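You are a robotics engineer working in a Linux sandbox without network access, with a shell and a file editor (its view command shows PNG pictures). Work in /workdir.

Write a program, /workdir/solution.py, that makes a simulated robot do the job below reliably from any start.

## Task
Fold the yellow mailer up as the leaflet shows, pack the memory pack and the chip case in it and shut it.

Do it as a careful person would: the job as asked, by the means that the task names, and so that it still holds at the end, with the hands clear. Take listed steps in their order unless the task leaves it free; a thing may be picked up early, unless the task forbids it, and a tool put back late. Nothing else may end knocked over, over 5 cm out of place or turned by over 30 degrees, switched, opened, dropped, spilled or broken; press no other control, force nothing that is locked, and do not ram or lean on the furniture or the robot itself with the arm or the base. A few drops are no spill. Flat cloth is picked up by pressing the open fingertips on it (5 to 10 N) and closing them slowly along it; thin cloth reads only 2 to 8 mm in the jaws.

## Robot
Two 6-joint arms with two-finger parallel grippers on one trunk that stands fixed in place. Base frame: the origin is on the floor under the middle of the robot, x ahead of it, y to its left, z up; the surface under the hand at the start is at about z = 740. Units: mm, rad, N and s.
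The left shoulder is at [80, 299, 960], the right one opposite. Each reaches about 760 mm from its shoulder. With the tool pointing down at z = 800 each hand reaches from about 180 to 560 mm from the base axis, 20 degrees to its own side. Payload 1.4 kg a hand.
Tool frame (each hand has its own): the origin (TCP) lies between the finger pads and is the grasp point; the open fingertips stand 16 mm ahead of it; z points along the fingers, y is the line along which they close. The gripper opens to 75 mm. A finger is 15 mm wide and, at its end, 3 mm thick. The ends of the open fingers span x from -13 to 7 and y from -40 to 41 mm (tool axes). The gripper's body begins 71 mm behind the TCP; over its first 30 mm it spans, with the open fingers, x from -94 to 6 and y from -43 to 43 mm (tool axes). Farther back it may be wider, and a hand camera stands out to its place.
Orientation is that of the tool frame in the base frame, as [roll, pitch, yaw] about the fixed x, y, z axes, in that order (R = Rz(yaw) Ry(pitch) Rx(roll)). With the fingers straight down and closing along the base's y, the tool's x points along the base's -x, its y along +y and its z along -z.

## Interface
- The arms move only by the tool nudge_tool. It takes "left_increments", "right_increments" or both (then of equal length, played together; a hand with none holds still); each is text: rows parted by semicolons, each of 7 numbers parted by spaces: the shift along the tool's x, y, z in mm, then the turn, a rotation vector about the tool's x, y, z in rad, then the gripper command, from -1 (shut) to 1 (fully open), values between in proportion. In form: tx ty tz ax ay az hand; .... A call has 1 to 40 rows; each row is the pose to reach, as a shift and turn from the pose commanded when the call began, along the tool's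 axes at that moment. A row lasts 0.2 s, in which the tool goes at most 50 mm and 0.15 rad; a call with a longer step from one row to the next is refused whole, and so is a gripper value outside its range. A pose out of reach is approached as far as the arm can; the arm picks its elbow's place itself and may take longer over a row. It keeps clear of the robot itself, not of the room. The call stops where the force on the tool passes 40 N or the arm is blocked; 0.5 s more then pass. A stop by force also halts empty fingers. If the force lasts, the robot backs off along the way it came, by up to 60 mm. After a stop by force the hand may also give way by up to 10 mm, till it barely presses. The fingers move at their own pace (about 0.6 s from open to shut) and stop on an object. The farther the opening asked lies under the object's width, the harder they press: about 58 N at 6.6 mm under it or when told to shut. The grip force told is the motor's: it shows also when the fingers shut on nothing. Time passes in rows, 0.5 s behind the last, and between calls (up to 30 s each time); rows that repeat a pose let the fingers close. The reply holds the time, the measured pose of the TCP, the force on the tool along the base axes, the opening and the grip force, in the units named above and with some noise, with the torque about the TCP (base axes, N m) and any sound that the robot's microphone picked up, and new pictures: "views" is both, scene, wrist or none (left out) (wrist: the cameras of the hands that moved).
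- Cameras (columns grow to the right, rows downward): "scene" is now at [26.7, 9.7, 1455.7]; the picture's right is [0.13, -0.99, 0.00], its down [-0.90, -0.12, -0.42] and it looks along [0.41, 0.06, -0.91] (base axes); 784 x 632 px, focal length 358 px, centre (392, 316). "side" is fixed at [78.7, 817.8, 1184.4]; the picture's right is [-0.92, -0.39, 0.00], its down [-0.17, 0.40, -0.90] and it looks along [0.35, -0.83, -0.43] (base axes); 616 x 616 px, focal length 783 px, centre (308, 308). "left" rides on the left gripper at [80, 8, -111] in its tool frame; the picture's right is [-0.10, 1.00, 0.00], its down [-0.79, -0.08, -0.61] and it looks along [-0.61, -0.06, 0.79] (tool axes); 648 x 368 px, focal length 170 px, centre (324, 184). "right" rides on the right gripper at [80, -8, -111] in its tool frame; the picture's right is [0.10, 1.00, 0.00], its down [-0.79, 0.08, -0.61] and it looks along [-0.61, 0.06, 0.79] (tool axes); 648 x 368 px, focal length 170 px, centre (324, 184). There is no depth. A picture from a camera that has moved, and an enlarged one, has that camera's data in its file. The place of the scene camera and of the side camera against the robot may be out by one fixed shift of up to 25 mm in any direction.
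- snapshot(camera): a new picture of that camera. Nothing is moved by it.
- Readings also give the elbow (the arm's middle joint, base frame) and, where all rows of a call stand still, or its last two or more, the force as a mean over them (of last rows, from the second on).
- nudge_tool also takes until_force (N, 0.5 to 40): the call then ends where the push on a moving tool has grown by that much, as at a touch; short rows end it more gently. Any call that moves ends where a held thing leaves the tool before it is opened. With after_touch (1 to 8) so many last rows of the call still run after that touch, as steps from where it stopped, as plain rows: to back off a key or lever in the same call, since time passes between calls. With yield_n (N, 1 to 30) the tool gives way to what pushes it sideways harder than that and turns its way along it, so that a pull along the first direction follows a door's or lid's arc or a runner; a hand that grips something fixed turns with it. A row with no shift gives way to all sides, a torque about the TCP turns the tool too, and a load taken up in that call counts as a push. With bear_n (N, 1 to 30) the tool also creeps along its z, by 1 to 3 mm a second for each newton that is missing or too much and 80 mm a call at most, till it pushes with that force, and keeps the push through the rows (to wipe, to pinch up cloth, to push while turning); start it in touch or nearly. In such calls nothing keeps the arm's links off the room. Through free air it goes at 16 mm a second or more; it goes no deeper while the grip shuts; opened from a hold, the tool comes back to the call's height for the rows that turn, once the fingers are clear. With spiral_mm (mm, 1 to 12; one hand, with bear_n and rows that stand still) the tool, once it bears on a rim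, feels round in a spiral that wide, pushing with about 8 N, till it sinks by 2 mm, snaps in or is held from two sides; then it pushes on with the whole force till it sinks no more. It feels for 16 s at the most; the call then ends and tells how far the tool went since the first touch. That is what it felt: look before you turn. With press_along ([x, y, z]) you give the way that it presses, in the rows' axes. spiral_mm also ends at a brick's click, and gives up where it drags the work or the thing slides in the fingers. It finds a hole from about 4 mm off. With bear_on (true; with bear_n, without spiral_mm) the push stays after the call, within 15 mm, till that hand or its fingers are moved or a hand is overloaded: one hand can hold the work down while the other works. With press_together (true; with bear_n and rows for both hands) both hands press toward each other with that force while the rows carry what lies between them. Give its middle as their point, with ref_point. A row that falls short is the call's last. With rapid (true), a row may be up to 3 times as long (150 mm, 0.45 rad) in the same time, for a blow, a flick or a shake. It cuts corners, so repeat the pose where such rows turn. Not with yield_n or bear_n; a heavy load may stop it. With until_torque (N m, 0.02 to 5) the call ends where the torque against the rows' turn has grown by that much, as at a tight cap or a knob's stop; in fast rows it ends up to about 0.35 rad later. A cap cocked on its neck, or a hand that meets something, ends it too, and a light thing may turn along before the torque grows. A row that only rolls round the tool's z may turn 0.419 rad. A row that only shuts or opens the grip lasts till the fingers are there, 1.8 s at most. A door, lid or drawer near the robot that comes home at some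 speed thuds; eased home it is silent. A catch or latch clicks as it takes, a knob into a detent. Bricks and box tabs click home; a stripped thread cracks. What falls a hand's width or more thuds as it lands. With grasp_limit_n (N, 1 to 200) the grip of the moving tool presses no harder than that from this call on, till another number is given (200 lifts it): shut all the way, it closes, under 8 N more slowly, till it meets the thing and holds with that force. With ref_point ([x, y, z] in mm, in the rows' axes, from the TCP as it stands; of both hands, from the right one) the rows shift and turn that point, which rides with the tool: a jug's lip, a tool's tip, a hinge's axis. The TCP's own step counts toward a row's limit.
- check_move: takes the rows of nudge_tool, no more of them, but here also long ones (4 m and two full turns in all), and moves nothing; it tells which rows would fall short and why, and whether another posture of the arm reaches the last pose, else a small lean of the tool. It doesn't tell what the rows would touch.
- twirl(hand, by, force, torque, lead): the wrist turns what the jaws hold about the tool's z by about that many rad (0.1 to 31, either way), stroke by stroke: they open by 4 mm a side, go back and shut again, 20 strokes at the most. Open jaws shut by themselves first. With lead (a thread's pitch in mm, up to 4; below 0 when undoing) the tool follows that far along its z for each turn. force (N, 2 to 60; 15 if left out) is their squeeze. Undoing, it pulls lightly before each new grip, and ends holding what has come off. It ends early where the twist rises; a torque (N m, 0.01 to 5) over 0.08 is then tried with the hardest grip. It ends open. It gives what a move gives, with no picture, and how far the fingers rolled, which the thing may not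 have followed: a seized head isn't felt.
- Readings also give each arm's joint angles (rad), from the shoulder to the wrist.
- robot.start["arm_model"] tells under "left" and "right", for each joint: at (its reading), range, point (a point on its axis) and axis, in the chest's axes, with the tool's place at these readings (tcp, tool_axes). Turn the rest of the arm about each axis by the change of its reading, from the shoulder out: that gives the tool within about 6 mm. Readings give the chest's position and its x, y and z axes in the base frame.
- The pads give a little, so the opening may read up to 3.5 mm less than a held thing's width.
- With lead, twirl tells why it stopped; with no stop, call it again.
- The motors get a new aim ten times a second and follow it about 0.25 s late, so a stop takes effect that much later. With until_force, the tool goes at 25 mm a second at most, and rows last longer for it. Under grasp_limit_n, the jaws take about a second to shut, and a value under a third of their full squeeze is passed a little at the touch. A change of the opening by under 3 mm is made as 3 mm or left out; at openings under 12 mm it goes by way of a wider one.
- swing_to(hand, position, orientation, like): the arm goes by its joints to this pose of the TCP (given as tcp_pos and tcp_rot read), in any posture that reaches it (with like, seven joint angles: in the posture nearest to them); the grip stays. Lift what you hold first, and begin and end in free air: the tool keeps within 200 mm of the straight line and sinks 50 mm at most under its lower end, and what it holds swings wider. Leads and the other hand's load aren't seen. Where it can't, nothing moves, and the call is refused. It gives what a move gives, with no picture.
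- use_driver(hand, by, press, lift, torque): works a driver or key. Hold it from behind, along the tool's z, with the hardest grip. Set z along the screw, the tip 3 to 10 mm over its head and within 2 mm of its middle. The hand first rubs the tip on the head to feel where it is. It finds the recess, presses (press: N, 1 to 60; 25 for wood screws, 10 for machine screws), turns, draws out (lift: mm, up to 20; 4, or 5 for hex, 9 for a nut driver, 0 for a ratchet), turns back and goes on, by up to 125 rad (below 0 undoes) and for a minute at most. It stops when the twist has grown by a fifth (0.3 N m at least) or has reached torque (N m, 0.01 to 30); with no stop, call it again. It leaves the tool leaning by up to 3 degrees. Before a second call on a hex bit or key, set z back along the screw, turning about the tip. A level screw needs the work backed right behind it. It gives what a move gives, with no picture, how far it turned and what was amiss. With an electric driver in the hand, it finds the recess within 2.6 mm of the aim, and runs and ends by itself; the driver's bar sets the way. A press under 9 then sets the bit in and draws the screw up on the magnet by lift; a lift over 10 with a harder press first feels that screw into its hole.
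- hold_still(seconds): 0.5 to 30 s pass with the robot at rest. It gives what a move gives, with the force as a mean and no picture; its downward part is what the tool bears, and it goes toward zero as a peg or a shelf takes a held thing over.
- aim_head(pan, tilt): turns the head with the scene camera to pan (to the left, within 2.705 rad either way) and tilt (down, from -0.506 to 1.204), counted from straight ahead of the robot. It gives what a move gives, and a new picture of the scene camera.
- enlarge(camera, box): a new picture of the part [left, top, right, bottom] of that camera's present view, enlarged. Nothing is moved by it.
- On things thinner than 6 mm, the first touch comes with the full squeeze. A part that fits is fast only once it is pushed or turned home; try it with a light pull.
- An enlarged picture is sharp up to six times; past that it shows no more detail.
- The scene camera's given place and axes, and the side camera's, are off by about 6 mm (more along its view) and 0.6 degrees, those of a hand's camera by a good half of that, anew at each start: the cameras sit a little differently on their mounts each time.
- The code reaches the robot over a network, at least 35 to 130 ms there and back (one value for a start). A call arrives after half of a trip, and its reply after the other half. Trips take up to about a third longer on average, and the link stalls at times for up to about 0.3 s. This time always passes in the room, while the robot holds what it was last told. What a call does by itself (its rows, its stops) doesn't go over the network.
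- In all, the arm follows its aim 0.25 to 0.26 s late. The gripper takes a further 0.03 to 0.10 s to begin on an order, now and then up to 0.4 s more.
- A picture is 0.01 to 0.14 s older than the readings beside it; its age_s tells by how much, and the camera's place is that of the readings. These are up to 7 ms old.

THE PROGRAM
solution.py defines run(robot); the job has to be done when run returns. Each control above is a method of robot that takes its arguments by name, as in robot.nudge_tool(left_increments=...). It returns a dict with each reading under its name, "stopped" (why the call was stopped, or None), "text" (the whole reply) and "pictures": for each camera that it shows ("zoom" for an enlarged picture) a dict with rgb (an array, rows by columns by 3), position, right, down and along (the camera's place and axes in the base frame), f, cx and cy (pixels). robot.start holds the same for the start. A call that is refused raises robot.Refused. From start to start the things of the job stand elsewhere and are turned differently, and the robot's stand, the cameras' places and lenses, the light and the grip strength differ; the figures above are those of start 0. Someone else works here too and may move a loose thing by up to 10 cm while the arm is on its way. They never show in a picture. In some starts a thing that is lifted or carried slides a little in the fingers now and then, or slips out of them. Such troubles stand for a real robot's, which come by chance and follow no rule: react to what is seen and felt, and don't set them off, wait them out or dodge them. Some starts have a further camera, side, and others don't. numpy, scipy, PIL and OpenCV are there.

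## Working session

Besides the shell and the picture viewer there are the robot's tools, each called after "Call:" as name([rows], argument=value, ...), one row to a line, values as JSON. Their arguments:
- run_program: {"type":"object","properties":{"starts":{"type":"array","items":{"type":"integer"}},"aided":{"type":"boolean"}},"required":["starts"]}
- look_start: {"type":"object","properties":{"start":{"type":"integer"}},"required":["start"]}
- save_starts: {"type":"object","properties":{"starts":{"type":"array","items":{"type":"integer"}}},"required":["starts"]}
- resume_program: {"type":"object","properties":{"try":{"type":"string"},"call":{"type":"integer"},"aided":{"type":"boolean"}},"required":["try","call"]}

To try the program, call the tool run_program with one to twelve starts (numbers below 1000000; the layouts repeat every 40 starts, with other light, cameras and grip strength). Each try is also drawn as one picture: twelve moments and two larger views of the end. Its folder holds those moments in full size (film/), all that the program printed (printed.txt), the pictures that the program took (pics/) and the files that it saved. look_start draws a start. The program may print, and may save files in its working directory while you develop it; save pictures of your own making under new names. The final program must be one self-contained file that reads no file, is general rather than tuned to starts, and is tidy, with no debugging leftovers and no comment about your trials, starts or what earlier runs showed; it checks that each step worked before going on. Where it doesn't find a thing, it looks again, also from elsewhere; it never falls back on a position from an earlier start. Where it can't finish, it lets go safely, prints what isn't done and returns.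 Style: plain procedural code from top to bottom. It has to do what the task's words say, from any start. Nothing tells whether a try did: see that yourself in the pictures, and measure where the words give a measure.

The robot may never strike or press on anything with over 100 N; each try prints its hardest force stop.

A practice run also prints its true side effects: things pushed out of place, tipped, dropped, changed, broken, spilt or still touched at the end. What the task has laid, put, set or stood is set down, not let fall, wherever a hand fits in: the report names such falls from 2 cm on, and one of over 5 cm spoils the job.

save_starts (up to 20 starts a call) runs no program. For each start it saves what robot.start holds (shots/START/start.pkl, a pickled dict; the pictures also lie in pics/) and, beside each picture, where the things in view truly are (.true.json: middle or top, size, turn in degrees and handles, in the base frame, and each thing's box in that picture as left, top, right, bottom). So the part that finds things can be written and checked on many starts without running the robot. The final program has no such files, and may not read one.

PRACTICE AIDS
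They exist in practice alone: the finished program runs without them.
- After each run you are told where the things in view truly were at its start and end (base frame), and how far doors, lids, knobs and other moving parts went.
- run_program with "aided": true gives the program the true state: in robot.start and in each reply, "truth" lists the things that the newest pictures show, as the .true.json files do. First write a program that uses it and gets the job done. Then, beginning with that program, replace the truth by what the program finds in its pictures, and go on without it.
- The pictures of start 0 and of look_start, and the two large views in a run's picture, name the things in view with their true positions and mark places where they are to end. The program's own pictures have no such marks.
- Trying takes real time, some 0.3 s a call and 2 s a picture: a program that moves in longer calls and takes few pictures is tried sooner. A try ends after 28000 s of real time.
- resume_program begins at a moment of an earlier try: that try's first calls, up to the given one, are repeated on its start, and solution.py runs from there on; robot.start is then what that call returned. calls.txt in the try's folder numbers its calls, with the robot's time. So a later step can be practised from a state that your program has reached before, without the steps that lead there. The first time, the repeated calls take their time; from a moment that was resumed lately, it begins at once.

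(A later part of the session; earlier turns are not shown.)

```bash
cd /workdir; cat src/a_base.py; cat t/tr.py; cat t/hook.py
```

```text
"""Fold the yellow mailer, pack the memory pack and the chip case in it and shut it.

The flat blank serves as the target on which the cameras and the soft arms are calibrated. It is then slid in front
of the robot and folded crease by crease, each one far enough to stay. After every step a model of the mailer is
fitted to a picture, and a step that has not worked is done again.
"""

import re
from collections import namedtuple
from itertools import product

import cv2
import numpy as np
from scipy.ndimage import map_coordinates
from scipy.optimize import least_squares
from scipy.spatial.transform import Rotation

HANDS = ("left", "right")
OTHER = dict(left="right", right="left")
SIDE = dict(left=-1, right=1)
TABLE_Z = 740.0
CARD = 2.8
# Per item: its size, the mix of log colours by which it stands out and the least contrast that this has to give;
# the hand that takes it, that hand's lean and its place along the item; its place, turn and tilt in the mailer.
ITEMS = {
    "memory pack": dict(size=(120, 36, 16), tint=(1, -1.5, 0.5), contrast=0.035,
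                        hand="left", lean=15, along=5, place=(0, 7, 1.4), turn=180, tilt=16),
    "chip case": dict(size=(72, 48, 17), tint=(-1, 0, 0), contrast=0.2,
                      hand="right", lean=30, along=10, place=(0, 6, 17.4), turn=-90, tilt=0)}

arms = {}    # per hand: kinematics, calibration and the state of its command
world = {}   # the robot, the scene camera and what is known of the mailer


class Trouble(Exception):
    """A step did not go as planned."""


# ---------------------------------------------------------------- geometry

def unit(v):
    return np.asarray(v, float) / np.linalg.norm(v)


def pose(position, rotation=np.eye(3)):
    T = np.eye(4)
    T[:3, :3] = rotation
    T[:3, 3] = position
    return T


def spin(rotation_vector):
    return cv2.Rodrigues(np.asarray(rotation_vector, float))[0]


def rotvec(rotation):
    return Rotation.from_matrix(rotation).as_rotvec()


def twist(x):
    return pose(x[:3], spin(x[3:6]))


def about(point, axis, angle):
    R = spin(np.asarray(axis, float) * angle)
    return pose(point - R @ point, R)


def flat_pose(x, y, yaw, height=CARD / 2):
    return twist([x, y, TABLE_Z + height, 0, 0, np.radians(yaw)])


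def yaw_of(T):
    return np.degrees(np.arctan2(T[1, 0], T[0, 0]))


def inverse(T):
    return pose(-T[:3, :3].T @ T[:3, 3], T[:3, :3].T)


def carry(T, points):
    return np.asarray(points, float) @ T[:3, :3].T + T[:3, 3]


def difference(A, B):
    """The shift and turn that lead from B to A."""
    return np.r_[A[:3, 3] - B[:3, 3], rotvec(A[:3, :3] @ B[:3, :3].T)]


def close(A, B, distance, degrees):
    d = difference(A, B)
    return np.linalg.norm(d[:3]) < distance and np.linalg.norm(d[3:]) < np.radians(degrees)


def blend(A, B, t):
    d = difference(B, A) * t
    return pose(A[:3, 3] + d[:3], spin(d[3:]) @ A[:3, :3])


# ---------------------------------------------------------------- arms
# A hand's pose is that of the end of its fingertips, with the tool's axes.
# A stance is such a pose, the push to give there (force and moment) and the opening of the jaws.

Stance = namedtuple("Stance", "pose push jaws")

JOINTS = [0, 1, 3, 4, 5, 6]
TIP = pose([0.5, 0, 16])
USUAL_POSTURE = np.array([0.3, 0.6, 1.5, 0.8, 1.57, 0.0])
NO_PUSH = np.zeros(6)
OPEN = 75.0
# A joint moves only while its command leads it by its friction, and gives under load like a spring.
FRICTION = np.array([7.0, 16.5, 16.0, 15.0, 14.5, 14.0]) / 1000
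FRICTION_AT_REACH = np.array([0.0, 15.0, 0.0, 0.0, 0.0, 0.0]) / 1000
SAG = np.array([0.0, -3.2, -3.2, -0.6, -1.0, 0.5]) / 1000
STIFFNESS = np.array([80.0, 80.0, 80.0, 10.0, 10.0, 10.0]) * 1000
MOST_TRIM = np.array([0.04, 0.04, 0.04, 0.12, 0.12, 0.05])


def joint_chain(arm, q):
    """The TCP's pose at these joint angles, and its Jacobian."""
    T = np.eye(4)
    axes, points = [], []
    for axis, point, angle in zip(arm["axes"], arm["points"], q - arm["at"]):
        axes.append(T[:3, :3] @ axis)
        points.append(carry(T, point))
        T = T @ about(point, axis, angle)
    T = T @ arm["tcp"]
    return T, np.vstack([np.cross(axes, T[:3, 3] - points).T, np.transpose(axes)])


def solve_chain(arm, T, q):
    """Joint angles near q that put the TCP at T, or None."""
    weight = np.array([1, 1, 1, 300, 300, 300])
    for _ in range(60):
        now, jacobian = joint_chain(arm, q)
        error = difference(T, now) * weight
        if np.abs(error).max() < 0.02:
            return q
        jacobian = jacobian * weight[:, None]
        step = np.linalg.solve(jacobian.T @ jacobian + 4 * np.eye(6), jacobian.T @ error)
        q = q + step * min(1, 0.3 / np.abs(step).max())
    return None


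def tip_at(arm, q):
    """Where the fingertips truly are at these joint readings."""
    return arm["base"] @ joint_chain(arm, q + arm["offsets"])[0] @ TIP


def joints_for(arm, T, q=USUAL_POSTURE):
    """The joint readings near q at which the fingertips truly are at T, or None out of reach."""
    q = solve_chain(arm, inverse(arm["base"]) @ T @ inverse(TIP), q + arm["offsets"])
    if q is None:
        return None
    q = q - arm["offsets"]
    if np.any(q < arm["range"][:, 0] + 0.04) or np.any(q > arm["range"][:, 1] - 0.04) or q[2] < 0.3:
        return None
    return q


def tip(hand):
    return tip_at(arms[hand], arms[hand]["q"])


def aim(hand):
    """The stance that the hand was last sent to, without its push."""
    return Stance(tip_at(arms[hand], arms[hand]["goal"]), NO_PUSH, arms[hand]["jaws"])


def take_readings(reply):
    for hand, arm in arms.items():
        read = pose(reply[hand + "_tcp_pos"], Rotation.from_euler("xyz", reply[hand + "_tcp_rot"]).as_matrix())
        rough = np.array(reply[hand + "_joint angles"])[JOINTS]
        q = solve_chain(arm, read, rough)
        arm.update(q=rough if q is None else q, gap=reply[hand + "_finger_gap"])
    world["clicks"] += len(re.findall(r"heard:.*click", reply["text"]))
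    return reply


def relax(*hands):
    """Take the place where a hand has got to as its goal."""
    for hand in hands:
        arms[hand].update(goal=arms[hand]["q"], slack=np.zeros(6), trim=np.zeros(6))


def set_up_arms(robot):
    start = robot.start
    world.update(robot=robot, clicks=0, packed={})
    chest = pose(start["chest position"], Rotation.from_matrix(np.transpose(start["chest axes"])).as_matrix())
    for hand, side in SIDE.items():
        model = start["arm_model"][hand]
        camera_axes = [[0.098 * side, -0.787, -0.609], [0.995, 0.077 * side, 0.06 * side], [0, -0.612, 0.791]]
        bracket = inverse(TIP) @ pose([80.4, -7.8 * side, -111], Rotation.from_matrix(camera_axes).as_matrix())
        arms[hand] = dict(
            axes=np.array([chest[:3, :3] @ unit(model["axis"][j]) for j in JOINTS]),
            points=carry(chest, model["point"])[JOINTS],
            at=np.array(model["at"])[JOINTS],
            range=np.array(model["range"])[JOINTS],
            tcp=chest @ pose(model["tcp"], Rotation.from_matrix(np.transpose(model["tool_axes"])).as_matrix()),
            bracket=bracket, mount=bracket, base=np.eye(4), offsets=np.zeros(6), sightings=[], touches=[],
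            push=NO_PUSH, jaws=OPEN)
    take_readings(start)
    relax(*HANDS)
    for arm in arms.values():
        arm["command"] = np.r_[arm["q"], 1]


def renew_commands():
    """Rows count from the commanded pose, which a stop leaves uncertain; this sets it anew. For free air only."""
    for hand, arm in arms.items():
        T = joint_chain(arm, arm["command"][:6])[0]
        take_readings(world["robot"].swing_to(
            hand=hand, position=T[:3, 3].tolist(), orientation=Rotation.from_matrix(T[:3, :3]).as_euler("xyz").tolist(),
            like=np.insert(arm["q"], 2, 0).tolist()))


def commanded_step(hand, start, end):
    return inverse(joint_chain(arms[hand], start[:6])[0]) @ joint_chain(arms[hand], end[:6])[0]


def in_short_steps(rows):
    """These rows (per hand, six joint angles and the gripper command), with more put in where steps are long."""
    last, short = {hand: arms[hand]["command"] for hand in rows[0]}, []
    for row in rows:
        steps = [commanded_step(hand, last[hand], row[hand]) for hand in row]
        size = max(max(np.linalg.norm(T[:3, 3]) / 46, np.linalg.norm(rotvec(T[:3, :3])) / 0.14) for T in steps)
        parts = int(size) + 1
        for k in range(1, parts + 1):
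            short.append({hand: last[hand] + (row[hand] - last[hand]) * k / parts for hand in row})
        last = row
    return short


def send(rows, options):
    """Send rows to the robot in as few calls as it takes."""
    while rows:
        rows = in_short_steps(rows)
        texts, taken = {hand: [] for hand in rows[0]}, 0
        for row in rows[:40]:
            moves = {hand: commanded_step(hand, arms[hand]["command"], row[hand]) for hand in row}
            if any(np.linalg.norm(rotvec(T[:3, :3])) > 2.4 for T in moves.values()):
                break
            for hand, T in moves.items():
                texts[hand].append(" ".join("%.5f" % x for x in (*T[:3, 3], *rotvec(T[:3, :3]), row[hand][6])))
            taken += 1
        increments = {hand + "_increments": ";".join(text) for hand, text in texts.items()}
        reply = take_readings(world["robot"].nudge_tool(**increments, **options))
        if not reply["stopped"] and "out of reach" not in reply["text"]:
            for hand, command in rows[taken - 1].items():
                arms[hand]["command"] = command
            rows = rows[taken:]
            continue
        # A stop sets the command of both arms back to where they are.
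        standing = {hand: arm["command"] for hand, arm in arms.items()}
        let_go = re.search(r"row (\d+).*held thing left", reply["text"])
        done = min(int(let_go[1]) if let_go else 0, len(rows) - 1)
        for hand, arm in arms.items():
            arm["command"] = np.r_[arm["q"], rows[done].get(hand, standing[hand])[6]]
        if not let_go:
            relax(*HANDS)
            for arm in arms.values():
                arm["push"] = NO_PUSH
            raise Trouble("the arms were stopped (%s)" % (reply["stopped"] or "out of reach"))
        rows = [{**standing, **row} for row in rows[done:]]


def play(paths, repeats=1, **options):
    """Run joint paths (per hand, one entry a row), leading each joint by its friction and by the push wanted."""
    rows = [{} for _ in range(max(len(path) for path in paths.values()) + repeats)]
    for hand, path in paths.items():
        arm = arms[hand]
        for row, (q, push, jaws) in zip(rows, path + [path[-1]] * len(rows)):
            arm.update(slack=np.clip(arm["slack"] + (q - arm["goal"]) / 0.002, -1, 1), goal=q, push=push, jaws=jaws)
            T, jacobian = joint_chain(arm, q + arm["offsets"])
            torque = jacobian.T @ np.r_[push[:3], push[3:] + np.cross(T[:3, :3] @ TIP[:3, 3], push[:3])]
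            friction = (FRICTION + FRICTION_AT_REACH * np.sin(q[1])) * arm["slack"]
            row[hand] = np.r_[q + SAG + arm["trim"] + friction + torque / STIFFNESS, 2 * jaws / OPEN - 1]
    send(rows, options)


def reachable_joints(hand, T, q=USUAL_POSTURE):
    q = joints_for(arms[hand], T, q)
    if q is None:
        raise Trouble("the %s hand cannot reach %s" % (hand, np.round(T[:3, 3])))
    return q


def straight(hand, way, speed):
    """The joint path that takes a hand straight through these stances at this speed (mm/s)."""
    q, path = arms[hand]["goal"], []
    last = aim(hand)._replace(push=arms[hand]["push"])
    for step in way:
        d, more_push = difference(step.pose, last.pose), step.push - last.push
        length = max(np.linalg.norm(d[:3]), 150 * np.linalg.norm(d[3:]), 2 * np.linalg.norm(more_push[:3]))
        count = int(length / (0.2 * speed)) + 1
        for t in np.arange(1, count + 1) / count:
            q = reachable_joints(hand, blend(last.pose, step.pose, t), q)
            path.append((q, last.push + more_push * t, last.jaws + (step.jaws - last.jaws) * t))
        last = step
    return path


def move(ways, speed=120):
    """Move one hand or both, each through its list of stances."""
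    play({hand: straight(hand, way, speed) for hand, way in ways.items()})


def go(hand, way, speed=120):
    move({hand: way}, speed)


def swing(stances):
    """Move one hand or both to a stance by the joints; for free air only."""
    paths = {}
    for hand, target in stances.items():
        start, end = arms[hand]["goal"], reachable_joints(hand, target.pose)
        count = int(np.max(np.abs(end - start) / [0.09, 0.09, 0.11, 0.13, 0.13, 0.13])) + 2
        paths[hand] = [(q, NO_PUSH, target.jaws) for q in np.linspace(start, end, count + 1)[1:]]
    play(paths)


def follow(ways, speed=60):
    """Go through stances one by one, making up for what the load holds a hand back."""
    for steps in zip(*ways.values()):
        move({hand: [step] for hand, step in zip(ways, steps)}, speed)
        for hand in ways:
            arm = arms[hand]
            arm["trim"] = np.clip(arm["trim"] + 0.7 * (arm["goal"] - arm["q"]), -MOST_TRIM, MOST_TRIM)


def drop_trim(hand):
    arms[hand]["trim"] = np.zeros(6)


def settle(hand):
    """Bring a hand that is in free air exactly to where it was sent."""
    arm = arms[hand]
    for _ in range(4):
        if close(aim(hand).pose, tip(hand), 0.8, 5):
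            return
        error = arm["goal"] - arm["q"]
        back = (error * arm["slack"] < 0.001) & (np.abs(error) > 0.0015)
        arm["trim"] = np.where(back, 0.5 * error, arm["trim"] + error)
        arm["slack"] = np.where(back, 0.85 * np.sign(error), arm["slack"])
        play({hand: [(arm["goal"], NO_PUSH, arm["jaws"])]})


def grip(hand, jaws, force=200):
    play({hand: [(arms[hand]["goal"], arms[hand]["push"], jaws)]}, repeats=3, grasp_limit_n=force)


def wait(seconds):
    take_readings(world["robot"].hold_still(seconds=seconds))
# compact view of a traced log
import sys,re,glob
d=sorted(glob.glob('/workdir/runs/*_start*'))[-1] if len(sys.argv)<2 else sys.argv[1]
t=open(d+'/log.txt').read()
t=re.sub(r'\n\s+(left|right) goal',lambda m:' '+m[1][0]+' g',t);t=re.sub(r'\n\s+Z\d+',' |',t);t=t.replace(' tilt 0','');t=re.sub(r' +',' ',t).replace('[ ','[').replace(' ]',']')
print(d);print('\n'.join(l[:230] for l in t.split('\n')))


# ================= dev only =================
import pickle,sys,os,time,traceback
np.set_printoptions(precision=1,suppress=True,linewidth=220)
TN={'front':'front wall','back':'back wall','lid':'lid','tuck':'tuck flap'}
for _h in HANDS: TN.update({_h+' front ear':_h+' front ear',_h+' back ear':_h+' back ear',_h+' wing':_h+' lid wing',_h+' outer':_h+' outer wall',_h+' top':_h+' wall top',_h+' inner':_h+' inner wall'})
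CFG=dict(peek=False,resume=None,script=None)
class Spy:
    def __init__(s,r,n=0): s.r=r;s.n=n;s.start=r.start;s.Refused=r.Refused;s.last=None;s.truth={};s.clock=0;s.log=open('log.txt','w')
    def __getattr__(s,k):
        f=getattr(s.r,k)
        def g(**kw):
            o=f(**kw);s.n+=1;s.last=o;s.clock=o.get('clock',s.clock)
            for t in o.get('truth',[]): s.truth[t['name'].replace('yellow mailer','').strip()]=t
            if 'pictures' in o and o['pictures'] and 'truth' in o: world.setdefault('true folds',dict.fromkeys(PANELS,0)).update({n:s.truth[t]['now'] for n,t in TN.items() if t in s.truth and any(x['name'].endswith('mailer '+t) for x in o['truth'])})
            if k in('nudge_tool','hold_still'):
                s.move=o
                ex=[l[:150] for l in o['text'].split('\n') if 'stops so far' not in l and not l.startswith(('clock','left_','right_','left joints','right joints','chest','head'))]
                if ex: print('   call',s.n,[f.name for f in traceback.extract_stack()[-9:-2] if f.name not in('send','play','move','go','run','attempt','carefully','<lambda>','w')][-2:],ex)
            return o
        return g
def ab(n): return ''.join(w[0] for w in n.split()) if ' ' in n else n[:2]
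def fstr(f): return ' '.join('%s=%.0f'%(ab(n),v) for n,v in f.items() if abs(v)>1.5)
def true_box(T):
    P={'front wall':(0,-51.5),'back wall':(0,51.5),'left outer wall':(-90.8,0),'right outer wall':(90.8,0)}
    a=[P[n] for n in P if n in T]+[(0,0)];b=[T[n]['pivot'][:2] for n in P if n in T]+[T['']['centre'][:2]];y=T['']['yaw']
    for h in HANDS:
        if h+' inner wall' in T and abs(T[h+' outer wall']['now'] if h+' outer wall' in T else T[h+' inner wall']['pivot'][2]-741)<3: a.append((156.5*SIDE[h],0));b.append(T[h+' inner wall']['pivot'][:2])
    f=least_squares(lambda x:np.r_[(carry(flat_pose(*x),np.c_[a,np.zeros(len(a))])[:,:2]-b).ravel(),(x[2]-y)*1.],[*b[-1],y])
    return flat_pose(*f.x)
_print=print
def print(*a,**k):
    if 'robot' in world: _print(*a,file=world['robot'].log,flush=True)
    if str(a[0]).startswith(('While','Not done','The mailer','calls')): _print(*a)
_rest=rest
def rest(*hands):
    if CFG['peek'] and world['robot'].n>100 and len(world.get('true camera',[])): snapshot('scene')
    _rest(*hands)
def t2w(): return world['camera']@inverse(world['true camera'])
def flatten(T,h=CARD/2): return flat_pose(*T[:2,3],yaw_of(T),h)
def true_state():
    T=world['robot'].truth;f=world['true folds']
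    for h in HANDS:
        t=T.get(h+' wall top')
        if t and h+' outer wall' not in T: f[h+' outer']=float(np.degrees(np.arctan2(t['pivot'][2]-741.4,SIDE[h]*carry(inverse(true_box(T)),t['pivot'])[0]-90.8)))
    return flatten(t2w()@true_box(T)),dict(f),T['']['tilt'] if '' in T else 0
def true_item(name):
    t=world['robot'].truth.get(name)
    if t is None: return None
    return t2w()@twist([*t['centre'][:2],t['centre'][2]-ITEMS[name]['size'][2]/2,0,0,np.radians(t['yaw'])])
def record(kind,pic,**k):
    R=world['robot'];pickle.dump(dict(kind=kind,pic={a:b for a,b in pic.items() if a!='rgb'},png=cv2.imencode('.png',pic['rgb'])[1],doing=world.get('doing'),truth=dict(R.truth),t2w=t2w() if 'true camera' in world else None,camera=world['camera'],**k),open('rec_%03d.pkl'%R.n,'wb'))
def save():
    R=world['robot'];w={k:v for k,v in world.items() if k not in('robot','last zoom','last snap')}
    pickle.dump((arms,w,R.n),open('ck_%03d.pkl'%R.n,'wb'))
def load(robot,path):
    if not isinstance(path,str):
        def off(p):
            d,c=p.split('/');t={int(l.split()[0]):float(l.split()[1]) for l in open('/workdir/runs/%s/calls.txt'%d) if l[0].isdigit()}
            a=pickle.load(open('/workdir/runs/'+p,'rb'))[0]
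            return sum(np.abs(np.array(robot.start[h+'_joint angles'])[JOINTS]-a[h]['q']).sum() for h in HANDS) if 'left_joint angles' in robot.start else abs(t[int(c[3:6])]-robot.start['clock'])
        path=min(path,key=off);_print('resumed',path)
    a,w,n=pickle.load(open('/workdir/runs/'+path,'rb'));arms.update(a);world['packed']={};world.update(w);world['robot']=Spy(robot,n)
_find_blank=find_blank
def find_blank():
    _find_blank();R=world['robot']
    if R.truth: world['true camera']=true_box(R.truth)@inverse(world['box'])@world['camera']
    print('blank',world['box'][:2,3],'%.0f'%yaw_of(world['box']),'t2w',t2w()[:2,3] if R.truth else '')
_zoom_on=zoom_on
def zoom_on(*a):
    world['robot'].truth={};world['last zoom']=_zoom_on(*a);return world['last zoom']
_snapshot=snapshot
def snapshot(c):
    world['robot'].truth={};world['last snap']=_snapshot(c);return world['last snap']
def model_corners(folds): return np.vstack([carry(M,np.c_[PANELS[n][3],np.zeros(len(PANELS[n][3]))]) for n,M in panel_poses(folds).items()])
def ZOOM(p=(0,0,50),s=150):
    z=zoom_on(inverse(world['camera'])@world['box'],np.array(p)+s*np.vstack([np.eye(3),-np.eye(3)]),0)
    if world['robot'].truth:
        B,f,t=true_state();print('   Z%d'%world['robot'].n,(inverse(world['box'])@B)[:2,3],'%.1f'%yaw_of(inverse(world['box'])@B),'tilt',t,fstr({n:v for n,v in f.items() if abs(v-world['folds'][n])>2 and(not CFG.get('only') or any(k in n for k in CFG['only']))}))
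_look=look
def look(*h):
    R=world['robot'];prev=world['box'],dict(world['folds'])
    try: _look(*h)
    except Trouble: record('lost',world['last zoom'],prev=prev,handled=h,packed=world['packed']);raise
    B,f=world['box'],world['folds'];tb=tf=None;ex=''
    if '' in R.truth and 'true camera' in world:
        tb,tf,tilt=true_state();d=inverse(tb)@B;seen=[n for n in TN if TN[n] in R.truth]
        ex=' ERR '+('%.0f,%.0f,%.1f '%(*d[:2,3],yaw_of(d)) if not close(tb,B,2.6,1) else '')+' '.join('%s:%.0f'%(ab(n),tf[n]) for n in seen if abs(tf[n]-f[n])>(4 if n in('front','back','lid') else 20 if n.endswith(('top','inner')) else 10))+(' TILT%d'%tilt if tilt else '')
    record('look',world['last zoom'],prev=prev,box=tb,folds=tf,handled=h,packed=dict(world['packed']),seen=(B,dict(f)));save()
    d=inverse(prev[0])@B
    print('L%d %ds [%s]'%(R.n,R.clock,world.get('doing')),B[:2,3],'%.1f'%yaw_of(B),'moved',d[:2,3],'%.1f'%yaw_of(d),fstr(f),ex if len(ex)>5 else '',flush=True)
_see_item=see_item;_match_item=match_item
def match_item(*a):
    o=_match_item(*a);world['contrast']=o[0];return o
def see_item(name,p,cam,middle,reach):
    T=_see_item(name,p,cam,middle,reach);W=true_item(name) if 'true camera' in world else None
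    record('item',p,name=name,hand=reach not in(300,45),cam=cam,where=W,box=world['box'],middle=middle,reach=reach,seen=T)
    print('  item' if reach!=45 or T is None else '  packed',name,reach,'c%.2f'%world['contrast'],*([] if T is None else [(T if reach!=45 else inverse(world['box'])@T)[:2,3],'%.0f'%yaw_of(T)]),*([] if T is None or W is None else ['err',(T-W)[:2,3]]))
    return T
_check_hold=check_hold
def check_hold(name):
    h=ITEMS[name]['hand']
    if 'truth' in world['robot'].start:
        p=snapshot(h);T=true_item(name);record('hold',p,name=name,hand=h,cam=tip(h)@arms[h]['mount'],tip=tip(h),mount=arms[h]['mount'],where=T,gap=arms[h]['gap'])
        print('  hold',name,arms[h]['gap'],None if T is None else (inverse(tip(h))@T)[:3,3],'tilt',world['robot'].truth.get(name,{}).get('tilt'))
    _check_hold(name)
def report(*hs):
    for h in hs:
        a=arms[h];B=inverse(world['box']);m=world['robot'].move
        print('   ',h,'goal',(B@tip_at(a,a['goal']))[:3,3],'is',(B@tip(h))[:3,3],'F',B[:3,:3]@m[h+'_contact_force'],'gap',a['gap'],m[h+'_finger_force'])
_run=run;_set_up_arms=set_up_arms
def run(robot):
    if CFG['resume']:
        load(robot,CFG['resume']);CFG['script']()
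    else: _run(Spy(robot))
    print('calls',world['robot'].n,'clock',world['robot'].clock,'clicks',world['clicks'])
_play=play
def play(paths,repeats=1,**o):
    _play(paths,repeats,**o)
    if CFG.get('trace'):
        fr=[f for f in traceback.extract_stack() if f.name not in('play','move','go','follow','swing','grip','pin','approach','leave','rest','settle','w','_go')][-1]
        if CFG['trace'] is not True and fr.name not in CFG['trace'] and not CFG['resume']: return
        print('T%d %s:%d'%(world['robot'].n,fr.name,fr.lineno));report(*paths)
        if CFG['trace'] is True or fr.name in CFG['trace']:
            ZOOM(*CFG.get('zoom',((0,0,50),150)))
            if CFG.get('side') and 'side' in world['robot'].start['pictures']: world['robot'].enlarge(camera='side',box=CFG['side'])
_go=go
def go(hand,way,speed=120):
    if CFG.get('split') and traceback.extract_stack()[-2].name in CFG['split']:
        for w in way: _go(hand,[w],speed)
    else: _go(hand,way,speed)
```

```bash
cd /workdir; python3 t/tr.py runs/123_start195 | cut -c1-220; python3 t/tr.py runs/123_start199 | cut -c1-220
```

```text
runs/123_start195
blank [326.2 132.6] 2 t2w [6.9 13.2]
L23 33s [find the mailer and calibrate the arms] [326.5 132.9] 1.6 moved [0.2 0.3] -0.0 
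 item memory pack 300 c0.24 [316.5 413.4] 16 err [-0.3 -1.7]
 item memory pack 300 c0.25 [316.5 413.4] 16 err [-0.3 -1.7]
 item memory pack 60 c0.21 [374.9 425.2] 18 err [-5.9 0.1]
 item memory pack 300 c0.25 [381.1 423.1] 17 err [0.3 -2.]
 item memory pack 60 c0.23 [380.8 425.] 17 err [-0. -0.1]
 hold memory pack 35.4 [-8.2 -2.7 4.4] tilt 1
 hold memory pack 35.4 [-9.7 -2.6 4.4] tilt 1
L56 78s [put the memory pack aside] [322.9 113.7] 1.5 moved [-0.5 0.] -0.1 
 item memory pack 300 c0.22 [412. 448.] 0 err [-0.8 -1.1]
 item chip case 300 c0.85 [385.7 -233.4] 6 err [-1.2 0.5]
 item chip case 300 c0.85 [385.7 -233.4] 6 err [-1.2 0.5]
 item chip case 60 c0.48 [384.9 -235.1] 6 err [-1.9 -1.2]
 hold chip case 47.4 [-14.1 1.8 -1.1]
 hold chip case 47.4 [-13.2 2.1 -1.]
L86 118s [put the chip case aside] [322.9 113.7] 1.5 moved [0. 0.] 0.0 
 item chip case 300 c0.92 [409.7 -367.] 0 err [-1.2 1.9]
 call 93 ['drag'] ['stopped in row 9 (right hand): the force on the tool passed its limit at 40 N (the readings are from after the stop); the commanded pose is now the me']
While trying to slide the mailer to the middle: the arms were stopped (stopped in row 9 (right hand): the force on the tool passed its limit at 40 N (the readings are from after the stop); the commanded pose is now the m
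L101 149s [slide the mailer to the middle] [343. 88.9] -5.8 moved [19.4 -25.3] -7.3 
L114 182s [slide the mailer to the middle] [430.8 -12.] -28.6 moved [45.4 25.8] 14.4 lo=2 
L126 212s [slide the mailer to the middle] [395.6 -13.3] -35.2 moved [20.4 0.9] 7.8 fr=2 lo=2 
L138 236s [slide the mailer to the middle] [390.6 -4.7] -39.8 moved [10.9 3.8] 3.2 fr=2 lo=2 
L171 295s [slide the mailer to the middle] [390.3 -4.7] -39.8 moved [-0.2 -0.2] -0.0 fr=2 lo=2 
L187 327s [feel the height of the card] [390.3 -4.7] -39.8 moved [0. 0.] -0.0 fr=2 lo=2 
L210 390s [lift the front and the back wall] [377.8 2.7] -90.0 moved [-2.7 -2.2] 0.0 fr=49 ba=40 
L234 466s [raise the front and the back wall] [380.7 2.6] -89.2 moved [0.2 2.9] 0.8 fr=83 ba=88 lfe=-10 lbe=-16 rfe=-8 rbe=-17 
L258 534s [fold in the right ears] [380.7 1.5] -89.1 moved [1. -0.] 0.1 fr=73 ba=73 lfe=-10 lbe=-16 rfe=91 rbe=90 
L282 602s [fold in the left ears] [380.9 1.8] -89.0 moved [-0.2 0.3] 0.1 fr=74 ba=72 lfe=92 lbe=92 rfe=91 rbe=90 
L298 645s [set the front and the back wall upright] [380.7 2.5] -89.0 moved [-0.8 -0.2] -0.0 fr=84 ba=88 lfe=92 lbe=92 rfe=91 rbe=90 
L307 666s [lift the side flaps] [381.4 2.8] -88.9 moved [-0.2 0.8] 0.1 fr=83 ba=88 lfe=92 lbe=92 li=21 rfe=91 rbe=90 rt=19 
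 call 326 ['roll_wall', 'stroke_wall'] ['heard: click']
S left 0 (7.5, 12, 4) | u87.6 v-4.8 z20.4 Fz4 gap8.8 N17 | u88.5 v-5.9 z15.3 Fz24 gap9.2 N19 | o=90.1 w=82.8 i=97.6 CLICK
L334 723s [roll the left side wall] [382.4 2.8] -89.0 moved [0. 1.] -0.1 fr=87 ba=88 tu=2 lfe=92 lbe=92 lw=2 lo=89 lt=91 li=90 rfe=91 rbe=90 rt=19 
L345 748s [press the left side wall home] [382.2 4.3] -89.1 moved [-1.5 -0.2] -0.1 fr=87 ba=88 tu=2 lfe=92 lbe=92 lw=2 lo=90 lt=90 li=89 rfe=91 rbe=90 rt=19 
 call 364 ['roll_wall', 'stroke_wall'] ['heard: click']
S right 0 (7.5, 12, 4) | u87.2 v-4.9 z19.8 Fz4 gap9.0 N14 | u89.2 v-5.5 z13.9 Fz21 gap9.4 N16 | o=90.0 w=82.0 i=98.4 CLICK
L372 804s [roll the right side wall] [383.2 4.3] -88.9 moved [0. 1.] 0.2 fr=88 ba=92 li=-3 tu=2 lfe=92 lbe=92 lw=2 lo=90 lt=90 li=89 rfe=91 rbe=90 ro=90 rt=93 ri=87 
L384 831s [press the right side wall home] [383.2 3.3] -88.9 moved [1. -0.] -0.0 fr=88 ba=92 li=-3 tu=2 lfe=92 lbe=92 lw=2 lo=90 lt=90 li=89 rfe=91 rbe=90 ro=90 rt=93 ri=87 
 item memory pack 300 c0.22 [412. 448.] 0 err [-0.8 -1.1]
 item memory pack 60 c0.24 [412.3 452.6] 0 err [-0.5 3.6]
 hold memory pack 35.4 [-1.4 -1.8 5.5]
 hold memory pack 35.4 [-2. -1.2 1.6] tilt 17
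 hold memory pack 35.4 [-1.6 -0.5 2.7] tilt 16
L413 878s [pack the memory pack] [381.4 3.5] -88.7 moved [-0.2 -1.8] 0.2 fr=88 ba=92 li=-3 tu=2 lfe=92 lbe=92 lw=2 lo=90 lt=90 li=89 rfe=91 rbe=90 ro=90 rt=93 ri=87 
 packed memory pack 45 c0.26 [-3. 7.1] 89 err [-0.5 0.6]
 item chip case 300 c0.92 [409.7 -367.] 0 err [-1.2 1.9]
 item chip case 60 c0.46 [408.4 -369.7] 0 err [-2.5 -0.8]
 hold chip case 47.4 [-12.4 3.5 10.5]
 hold chip case 47.4 [-13.3 -0.3 11.]
 hold chip case 47.4 [-14.5 -2.2 13.5] tilt 1
L444 923s [pack the chip case] [383.6 3.7] -89.2 moved [-0.2 2.3] -0.5 fr=88 ba=92 li=-3 tu=2 lfe=92 lbe=92 lw=2 lo=90 lt=90 li=89 rfe=91 rbe=90 ro=90 rt=93 ri=87 
 packed chip case 45 c0.70 [2.4 12.] 0 err [-0.2 -0.5]
L473 989s [fold the right wing] [382.5 -0.2] -89.9 moved [0.3 2.5] 0.1 fr=88 ba=91 li=-3 tu=2 lfe=92 lbe=92 lw=2 lo=90 lt=90 li=89 rfe=91 rbe=90 rw=89 ro=90 rt=93 ri=87 
L503 1055s [fold the left wing] [382.9 -3.] -91.4 moved [3. 2.9] -1.4 fr=88 ba=91 li=-3 tu=2 lfe=92 lbe=92 lw=87 lo=90 lt=90 li=89 rfe=91 rbe=90 rw=89 ro=90 rt=93 ri=87 
L520 1097s [fold the tuck flap] [383. -1.] -91.5 moved [-1.9 -0.] -0.1 fr=88 ba=91 li=2 tu=39 lfe=92 lbe=92 lw=87 lo=90 lt=90 li=89 rfe=91 rbe=90 rw=89 ro=90 rt=93 ri=87 
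T523 lower_upright_lid:1496 r g [145. 29. 193.2] is [143.9 28.8 193.1] F [2.8 -8.8 -2.6] gap 38.2 0.0 | [0.5 -0.7] -0.2 
T525 lower_upright_lid:1496 r g [15. 39. 193.2] is [16.3 38.9 192.7] F [8.4 -10.3 -4.2] gap 38.2 0.1 | [0.5 -0.7] -0.2 tu=41
T527 lower_upright_lid:1498 r g [15. 34. 179.1] is [16.1 37.4 181.4] F [-6.3 9.6 4.2] gap 38.2 0.1 | [0.5 -0.7] -0.2 li=5 tu=48
T529 lower_upright_lid:1498 r g [15. 24.4 169.4] is [15.7 27. 170.4] F [-5.2 8.9 6.7] gap 38.2 0.3 | [0.5 -0.7] -0.2 li=9 tu=62
T531 lower_upright_lid:1498 r g [15. 18.1 155.7] is [16. 19.8 157.4] F [-4.4 7.2 6.8] gap 38.4 0.8 | [0.5 -0.7] -0.2 li=13 tu=82
T533 lower_upright_lid:1498 r g [15. 17.6 145.] is [15.9 19.8 149.3] F [0.3 -0.4 9.3] gap 38.4 0.3 | [0.5 -0.7] -0.2 li=14 tu=100
T535 lower_upright_lid:1500 r g [15. 13.5 135.1] is [16.5 8.8 137.9] F [-5.1 7.2 5.8] gap 30.4 0.5 | [0.5 -0.7] -0.2 li=20 tu=112
T538 lower_upright_lid:1503 r g [15. 5.8 131.1] is [16.2 2.2 131.3] F [-5.4 6. 5.7] gap 28.6 3.1 | [0.5 -0.7] -0.2 li=24 tu=116
T540 lower_upright_lid:1503 r g [15. -1.8 123.8] is [16.2 -2.6 128.] F [-3.6 6.8 7.] gap 28.7 4.1 | [0.5 -0.7] -0.2 li=28 tu=115
T542 lower_upright_lid:1503 r g [15. -10.3 115.8] is [17.3 -22.5 108.5] F [-3.5 3.5 5.1] gap 28.6 3.7 | [0.5 -0.7] -0.2 li=50 tu=105
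T544 lower_upright_lid:1503 r g [15. -18.4 105.4] is [15.9 -23.8 99.] F [-4.5 4.5 2.6] gap 28.4 2.4 | [-0.2 6.1] -0.9 li=58 tu=102
T546 lower_upright_lid:1503 r g [15. -24.1 95.2] is [16.1 -26.4 91.3] F [-4.9 3.9 0.6] gap 30.9 0.7 | [0.7 11.6] 0.4 li=63 tu=90
 call 548 ['lower_upright_lid', 'follow'] ['stopped in row 1 (right hand): the held thing left the tool; the commanded pose is now the measured one']
T549 lower_upright_lid:1503 r g [15. -28. 85.7] is [15.6 -29.7 83.9] F [-0.1 -0. 4.6] gap 31.1 0.0 | [0.3 14.6] 0.4 li=68 tu=84
T551 lower_upright_lid:1503 r g [15. -30. 78.7] is [16.2 -30. 77.6] F [-0.4 0.1 5.3] gap 31.1 0.1 | [0. 16.6] 1.1 li=73 tu=81
L560 1153s [shut the lid] [398. -2.3] -91.5 moved [0.9 15.] -0.0 fr=89 ba=93 li=52 tu=58 lfe=92 lbe=92 lw=87 lo=90 lt=90 li=89 rfe=91 rbe=90 rw=89 ro=90 rt=93 ri=87 
While trying to shut the lid: the left hand cannot reach [452. 156. 861.].
L567 1162s [shut the lid] [398. -2.3] -91.5 moved [0. 0.] 0.0 fr=89 ba=93 li=52 tu=58 lfe=92 lbe=92 lw=87 lo=90 lt=90 li=89 rfe=91 rbe=90 rw=89 ro=90 rt=93 ri=87 
While trying to shut the lid: the left hand cannot reach [452. 156. 861.].
L574 1173s [shut the lid] [398. -2.3] -91.5 moved [0. 0.] 0.0 fr=89 ba=93 li=52 tu=58 lfe=92 lbe=92 lw=87 lo=90 lt=90 li=89 rfe=91 rbe=90 rw=89 ro=90 rt=93 ri=87 
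While trying to shut the lid: the left hand cannot reach [452. 156. 861.].
L581 1184s [shut the lid] [398. -2.3] -91.5 moved [0. 0.] 0.0 fr=89 ba=93 li=52 tu=58 lfe=92 lbe=92 lw=87 lo=90 lt=90 li=89 rfe=91 rbe=90 rw=89 ro=90 rt=93 ri=87 
Not done: could not shut the lid, nor what comes after it: 4 tries did not do it.
calls 585 clock 1193.8 clicks 2

runs/123_start199
blank [492.4 171.] -81 t2w [-0.9 21.6]
L23 31s [find the mailer and calibrate the arms] [493.1 171.2] -81.0 moved [-0.1 0.8] 0.0 
 item memory pack 300 c0.27 [451.7 452.6] 112 err [0.4 -2.5]
 item chip case 300 c0.84 [472. -184.] 14 err [0.1 0.8]
 item chip case 300 c0.84 [472. -184.] 14 err [0.1 0.8]
 item chip case 60 c0.52 [470.6 -185.5] 14 err [-1.3 -0.7]
 hold chip case 47.4 [-9.8 1.1 6.2]
 hold chip case 47.4 [-11.8 2.8 6.6] tilt 1
L51 67s [put the chip case aside] [495.2 144.9] -81.0 moved [0. 0.] 0.0 
 item chip case 300 c0.89 [410.6 -366.3] 0 err [-0.1 2.7]
L65 94s [slide the mailer to the middle] [396.6 87.2] -64.0 moved [-16.8 51.7] -9.6 
L77 124s [slide the mailer to the middle] [380.6 23.7] -47.6 moved [-15.7 17.7] -4.6 
L89 147s [slide the mailer to the middle] [379.8 6.5] -43.5 moved [-4.6 4.6] -0.5 
L122 201s [slide the mailer to the middle] [379.8 6.5] -43.7 moved [0. 0.] -0.2 
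L138 231s [feel the height of the card] [379.8 6.5] -43.7 moved [0. 0.] 0.0 
L161 293s [lift the front and the back wall] [378. 1.2] -89.5 moved [-1.2 -2.] 0.5 fr=48 ba=39 
L185 367s [raise the front and the back wall] [383.8 0.7] -87.8 moved [0.6 5.8] 1.7 fr=83 ba=87 li=2 lfe=-10 lbe=-11 rfe=-8 rbe=-13 
L209 436s [fold in the right ears] [383.3 0.2] -87.7 moved [0.5 -0.5] 0.1 fr=74 ba=70 li=2 lfe=-10 lbe=-11 rfe=91 rbe=94 
L233 501s [fold in the left ears] [383.3 0.2] -87.7 moved [0. 0.] -0.0 fr=73 ba=71 li=2 lfe=91 lbe=94 rfe=91 rbe=94 
L249 544s [set the front and the back wall upright] [383.3 0.7] -87.6 moved [-0.5 0.] 0.1 fr=84 ba=87 li=2 lfe=91 lbe=94 rfe=91 rbe=94 
L258 564s [lift the side flaps] [382.3 2.] -87.6 moved [-1.3 -0.9] 0.0 fr=83 ba=86 li=2 lfe=91 lbe=94 lo=2 lt=19 rfe=91 rbe=92 rt=16 
 call 277 ['roll_wall', 'stroke_wall'] ['heard: click']
S left 0 (7.5, 12, 4) | u88.3 v-1.8 z23.2 Fz5 gap8.9 N18 | u88.8 v-2.9 z14.4 Fz20 gap9.2 N19 | o=90.1 w=82.8 i=97.6 CLICK
L285 618s [roll the left side wall] [383. 2.5] -87.7 moved [-0.5 0.8] -0.1 fr=87 ba=87 li=5 tu=-4 lfe=91 lbe=94 lo=90 lt=69 li=109 rfe=91 rbe=92 rt=16 
L297 641s [press the left side wall home] [382.7 3.4] -87.7 moved [-0.9 -0.3] -0.0 fr=87 ba=87 li=5 tu=-4 lfe=91 lbe=94 lo=90 lt=70 li=109 rfe=91 rbe=92 rt=16 ERR lt:95 li:84
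 call 316 ['roll_wall', 'stroke_wall'] ['heard: click']
S right 0 (7.5, 12, 4) | u87.2 v-2.2 z22.8 Fz5 gap9.0 N13 | u88.7 v-3.0 z9.7 Fz16 gap9.2 N15 | o=90.1 w=82.4 i=98.0 CLICK
L324 695s [roll the right side wall] [382.4 3.6] -87.3 moved [-0.3 -0.2] 0.4 fr=88 ba=87 li=5 tu=-4 lfe=91 lbe=94 lo=90 lt=70 li=109 rfe=91 rbe=92 ro=90 rt=93 ri=86 ERR lt:94 li:85
L336 720s [press the right side wall home] [382.4 3.6] -87.3 moved [0. 0.] 0.0 fr=88 ba=88 li=5 tu=-4 lfe=91 lbe=94 lo=90 lt=70 li=109 rfe=91 rbe=92 ro=90 rt=93 ri=86 ERR lt:94 li:85
 item memory pack 300 c0.26 [451.7 452.6] 112 err [0.4 -2.5]
 item memory pack 60 c0.24 [450.5 458.4] 112 err [-0.8 3.3]
 hold memory pack 35.2 [1.7 0.7 5.8]
 hold memory pack 35.2 [-2.7 -2.2 5.5] tilt 16
 hold memory pack 35.2 [-2.8 -2. 7.] tilt 16
L367 774s [pack the memory pack] [380.2 4.1] -86.7 moved [-0.6 -2.2] 0.6 fr=88 ba=88 li=5 tu=-4 lfe=91 lbe=94 lw=2 lo=90 lt=70 li=109 rfe=91 rbe=92 ro=90 rt=93 ri=86 ERR lt:94 li:85
 packed memory pack 45 c0.26 [-0.7 6.3] 93 err [0.3 0.4]
 item chip case 300 c0.89 [410.6 -366.3] 0 err [-0.1 2.7]
 item chip case 60 c0.44 [411.6 -368.8] 0 err [0.9 0.3]
 hold chip case 47.4 [-5.7 2.1 8.4] tilt 1
 hold chip case 47.4 [-7. -0.1 8.8]
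 hold chip case 47.4 [-8.5 -1.7 9.6] tilt 1
L398 816s [pack the chip case] [380.2 4.1] -86.7 moved [0. 0.] 0.0 fr=88 ba=88 li=5 tu=-4 lfe=91 lbe=94 lw=2 lo=90 lt=70 li=109 rfe=91 rbe=92 ro=90 rt=93 ri=86 ERR lt:94 li:85
 packed chip case 45 c0.40 [-1.2 -2.2] 3 err [-8.3 0.3]
L429 879s [fold the right wing] [382.1 -0.1] -90.1 moved [0.1 2.1] -0.1 fr=87 ba=88 li=3 tu=-4 lfe=91 lbe=94 lw=2 lo=90 lt=70 li=109 rfe=91 rbe=92 rw=90 ro=90 rt=93 ri=86 ERR lt:94 li:85
L459 944s [fold the left wing] [384.7 0.1] -91.2 moved [-0.1 4.7] -1.2 fr=88 ba=87 li=4 tu=-4 lfe=91 lbe=94 lw=88 lo=90 lt=70 li=109 rfe=91 rbe=92 rw=90 ro=90 rt=93 ri=86 ERR lt:94 li:85
L476 985s [fold the tuck flap] [383.9 1.7] -90.6 moved [-1.6 -0.8] 0.6 fr=88 ba=90 li=5 tu=36 lfe=91 lbe=94 lw=88 lo=90 lt=70 li=109 rfe=91 rbe=92 rw=90 ro=90 rt=93 ri=86 ERR lt:94 li:86
T479 lower_upright_lid:1496 r g [145. 29. 193.2] is [145.1 27.4 192.] F [2.2 -7.8 -2.1] gap 38.0 0.1 | [-0.1 -1.3] -0.1 tu=40
T481 lower_upright_lid:1496 r g [15. 39. 193.2] is [15.2 36.7 196.5] F [7.8 -9.6 -2.8] gap 38.0 0.0 | [-10.7 6.8] 1.6 tu=48
T483 lower_upright_lid:1498 r g [15. 34. 179.1] is [16.3 27.8 181.6] F [-4.9 9. 5.2] gap 38.2 1.0 | [-10.7 7.4] 1.4 tu=67
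T485 lower_upright_lid:1498 r g [15. 24.4 169.4] is [16.7 24.4 164.7] F [-5. 8.7 4.3] gap 38.2 0.4 | [-10.7 7.4] 1.4 li=2 tu=85
T487 lower_upright_lid:1498 r g [15. 18.1 155.7] is [15.8 29.9 161.3] F [-2.3 7.1 6.6] gap 38.0 0.1 | [-10.7 7.4] 1.4 tilt 2 li=2 tu=93
T489 lower_upright_lid:1498 r g [15. 17.6 145.] is [14.8 40.1 157.6] F [0.4 1.3 12.2] gap 38.2 0.6 | [-11. 7.8] 1.6 tilt 6 li=2 tu=100
T491 lower_upright_lid:1500 r g [15. 13.5 135.1] is [15.3 35.5 158.5] F [-2.5 5.6 10.4] gap 30.1 1.0 | [-11. 7.4] 1.4 tilt 3 li=2 tu=98
T494 lower_upright_lid:1503 r g [15. 5.8 131.1] is [15.2 22.3 157.1] F [-0.9 4.4 12.2] gap 30.1 0.0 | [-11.2 7.4] 1.9 tu=98
T496 lower_upright_lid:1503 r g [15. -1.8 123.8] is [21.5 -18. 112.1] F [0.1 0.1 2.5] gap 30.0 0.0 | [-11. 8.1] 1.5 tilt 4 tu=91
T498 lower_upright_lid:1503 r g [15. -10.3 115.8] is [23.8 -24.8 91.3] F [-5. 6.5 -0.4] gap 30.1 0.0 | [-11. 7.8] 1.6 tu=61
T500 lower_upright_lid:1503 r g [15. -18.4 105.4] is [18.5 -26.1 96.] F [-5.1 6. -1.1] gap 30.1 0.0 | [-11. 7.8] 1.6 tu=61
T502 lower_upright_lid:1503 r g [15. -24.1 95.2] is [16. -28.2 91.] F [-4.4 6.1 -2.] gap 30.1 0.0 | [-11. 7.8] 1.6 tu=61
T504 lower_upright_lid:1503 r g [15. -28. 85.7] is [16.2 -31.2 82.6] F [0.1 1.1 3.4] gap 30.1 0.0 | [-11. 7.8] 1.6 tu=61
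T506 lower_upright_lid:1503 r g [15. -30. 78.7] is [14.1 -30.6 77.8] F [0.1 1.1 3.5] gap 30.1 0.0 | [-11. 7.8] 1.6 tu=61
L515 1037s [shut the lid] [393.5 13.] -89.0 moved [-11.4 9.5] 1.6 fr=88 ba=88 li=4 tu=58 lfe=91 lbe=94 lw=88 lo=90 lt=70 li=109 rfe=91 rbe=92 rw=90 ro=90 rt=93 ri=86 ERR lt:94 li:86
L532 1070s [shut the lid] [378.5 0.5] -89.5 moved [-0.5 -1.5] 0.5 fr=88 ba=89 li=4 tu=57 lfe=91 lbe=94 lw=88 lo=90 lt=70 li=109 rfe=91 rbe=92 rw=90 ro=90 rt=93 ri=86 ERR lt:94 li:86
T535 lower_upright_lid:1496 r g [145. 29. 193.2] is [144.9 27.9 193.3] F [2.5 -7.6 -2.1] gap 37.8 0.1 | [-0. -1.7] 0.0 tu=61
T537 lower_upright_lid:1496 r g [15. 39. 193.2] is [13.8 43.1 191.8] F [4.1 -5.6 -0.6] gap 37.8 0.0 | [-0. -1.7] 0.0 tu=61
T539 lower_upright_lid:1498 r g [15. 34. 179.1] is [17.7 34. 176.4] F [-5.1 10.9 3.6] gap 37.8 0.4 | [-0. -1.7] 0.0 tu=66
T541 lower_upright_lid:1498 r g [15. 24.4 169.4] is [17.3 27.2 164.7] F [-5.8 9.9 4.1] gap 37.8 0.2 | [-0. -1.7] 0.0 tu=82
T543 lower_upright_lid:1498 r g [15. 18.1 155.7] is [17.5 23.8 155.3] F [-4.4 8.9 4.1] gap 37.8 0.4 | [-0. -1.7] 0.0 li=7 tu=96
T545 lower_upright_lid:1498 r g [15. 17.6 145.] is [17. 21.8 143.2] F [1.3 1.8 7.] gap 37.8 0.1 | [-0. -1.7] 0.0 li=10 tu=112
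T547 lower_upright_lid:1500 r g [15. 13.5 135.1] is [17.5 16.4 135.1] F [-3.5 7.6 5.2] gap 30.6 1.2 | [-0. -1.7] 0.0 li=12 tu=124
T550 lower_upright_lid:1503 r g [15. 5.8 131.1] is [17.6 13. 132.3] F [-3. 8.2 5.4] gap 28.2 2.8 | [-0. -2.] 0.1 li=15 tu=128
T552 lower_upright_lid:1503 r g [15. -1.8 123.8] is [17.5 3.6 125.1] F [-2.4 7.5 5.7] gap 29.3 3.3 | [-0.3 -2.6] -0.2 li=22 tu=128
T554 lower_upright_lid:1503 r g [15. -10.3 115.8] is [17.4 -18.6 109.2] F [-3.6 7.5 4.4] gap 29.3 3.4 | [-0.3 -3.6] -0.2 li=44 tu=121
T556 lower_upright_lid:1503 r g [15. -18.4 105.4] is [18. -29.2 99.5] F [-4. 5.2 3.4] gap 29.3 3.3 | [0.7 -7.9] -0.1 li=52 tu=120
T558 lower_upright_lid:1503 r g [15. -24.1 95.2] is [17.7 -33. 89.3] F [-4. 3.3 1.3] gap 29.3 3.1 | [0.2 -7.1] -0.1 li=60 tu=120
T560 lower_upright_lid:1503 r g [15. -28. 85.7] is [16.4 -32.8 81.2] F [0.3 0.6 5.2] gap 29.2 2.6 | [-1.3 -2.] -0.3 li=67 tu=119
T562 lower_upright_lid:1503 r g [15. -30. 78.7] is [15.3 -32. 75.6] F [-0.3 -1.4 6.5] gap 29.2 2.6 | [-1.8 1.4] -0.9 li=71 tu=117
L571 1122s [shut the lid] [385.2 4.5] -90.8 moved [-3.9 6.8] -1.3 fr=85 ba=93 li=89 tu=86 lfe=91 lbe=94 lw=88 lo=90 lt=70 li=109 rfe=91 rbe=92 rw=90 ro=90 rt=93 ri=86 ERR lt:93 li:86
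The mailer is folded, packed and shut.
calls 571 clock 1122.3 clicks 2
```

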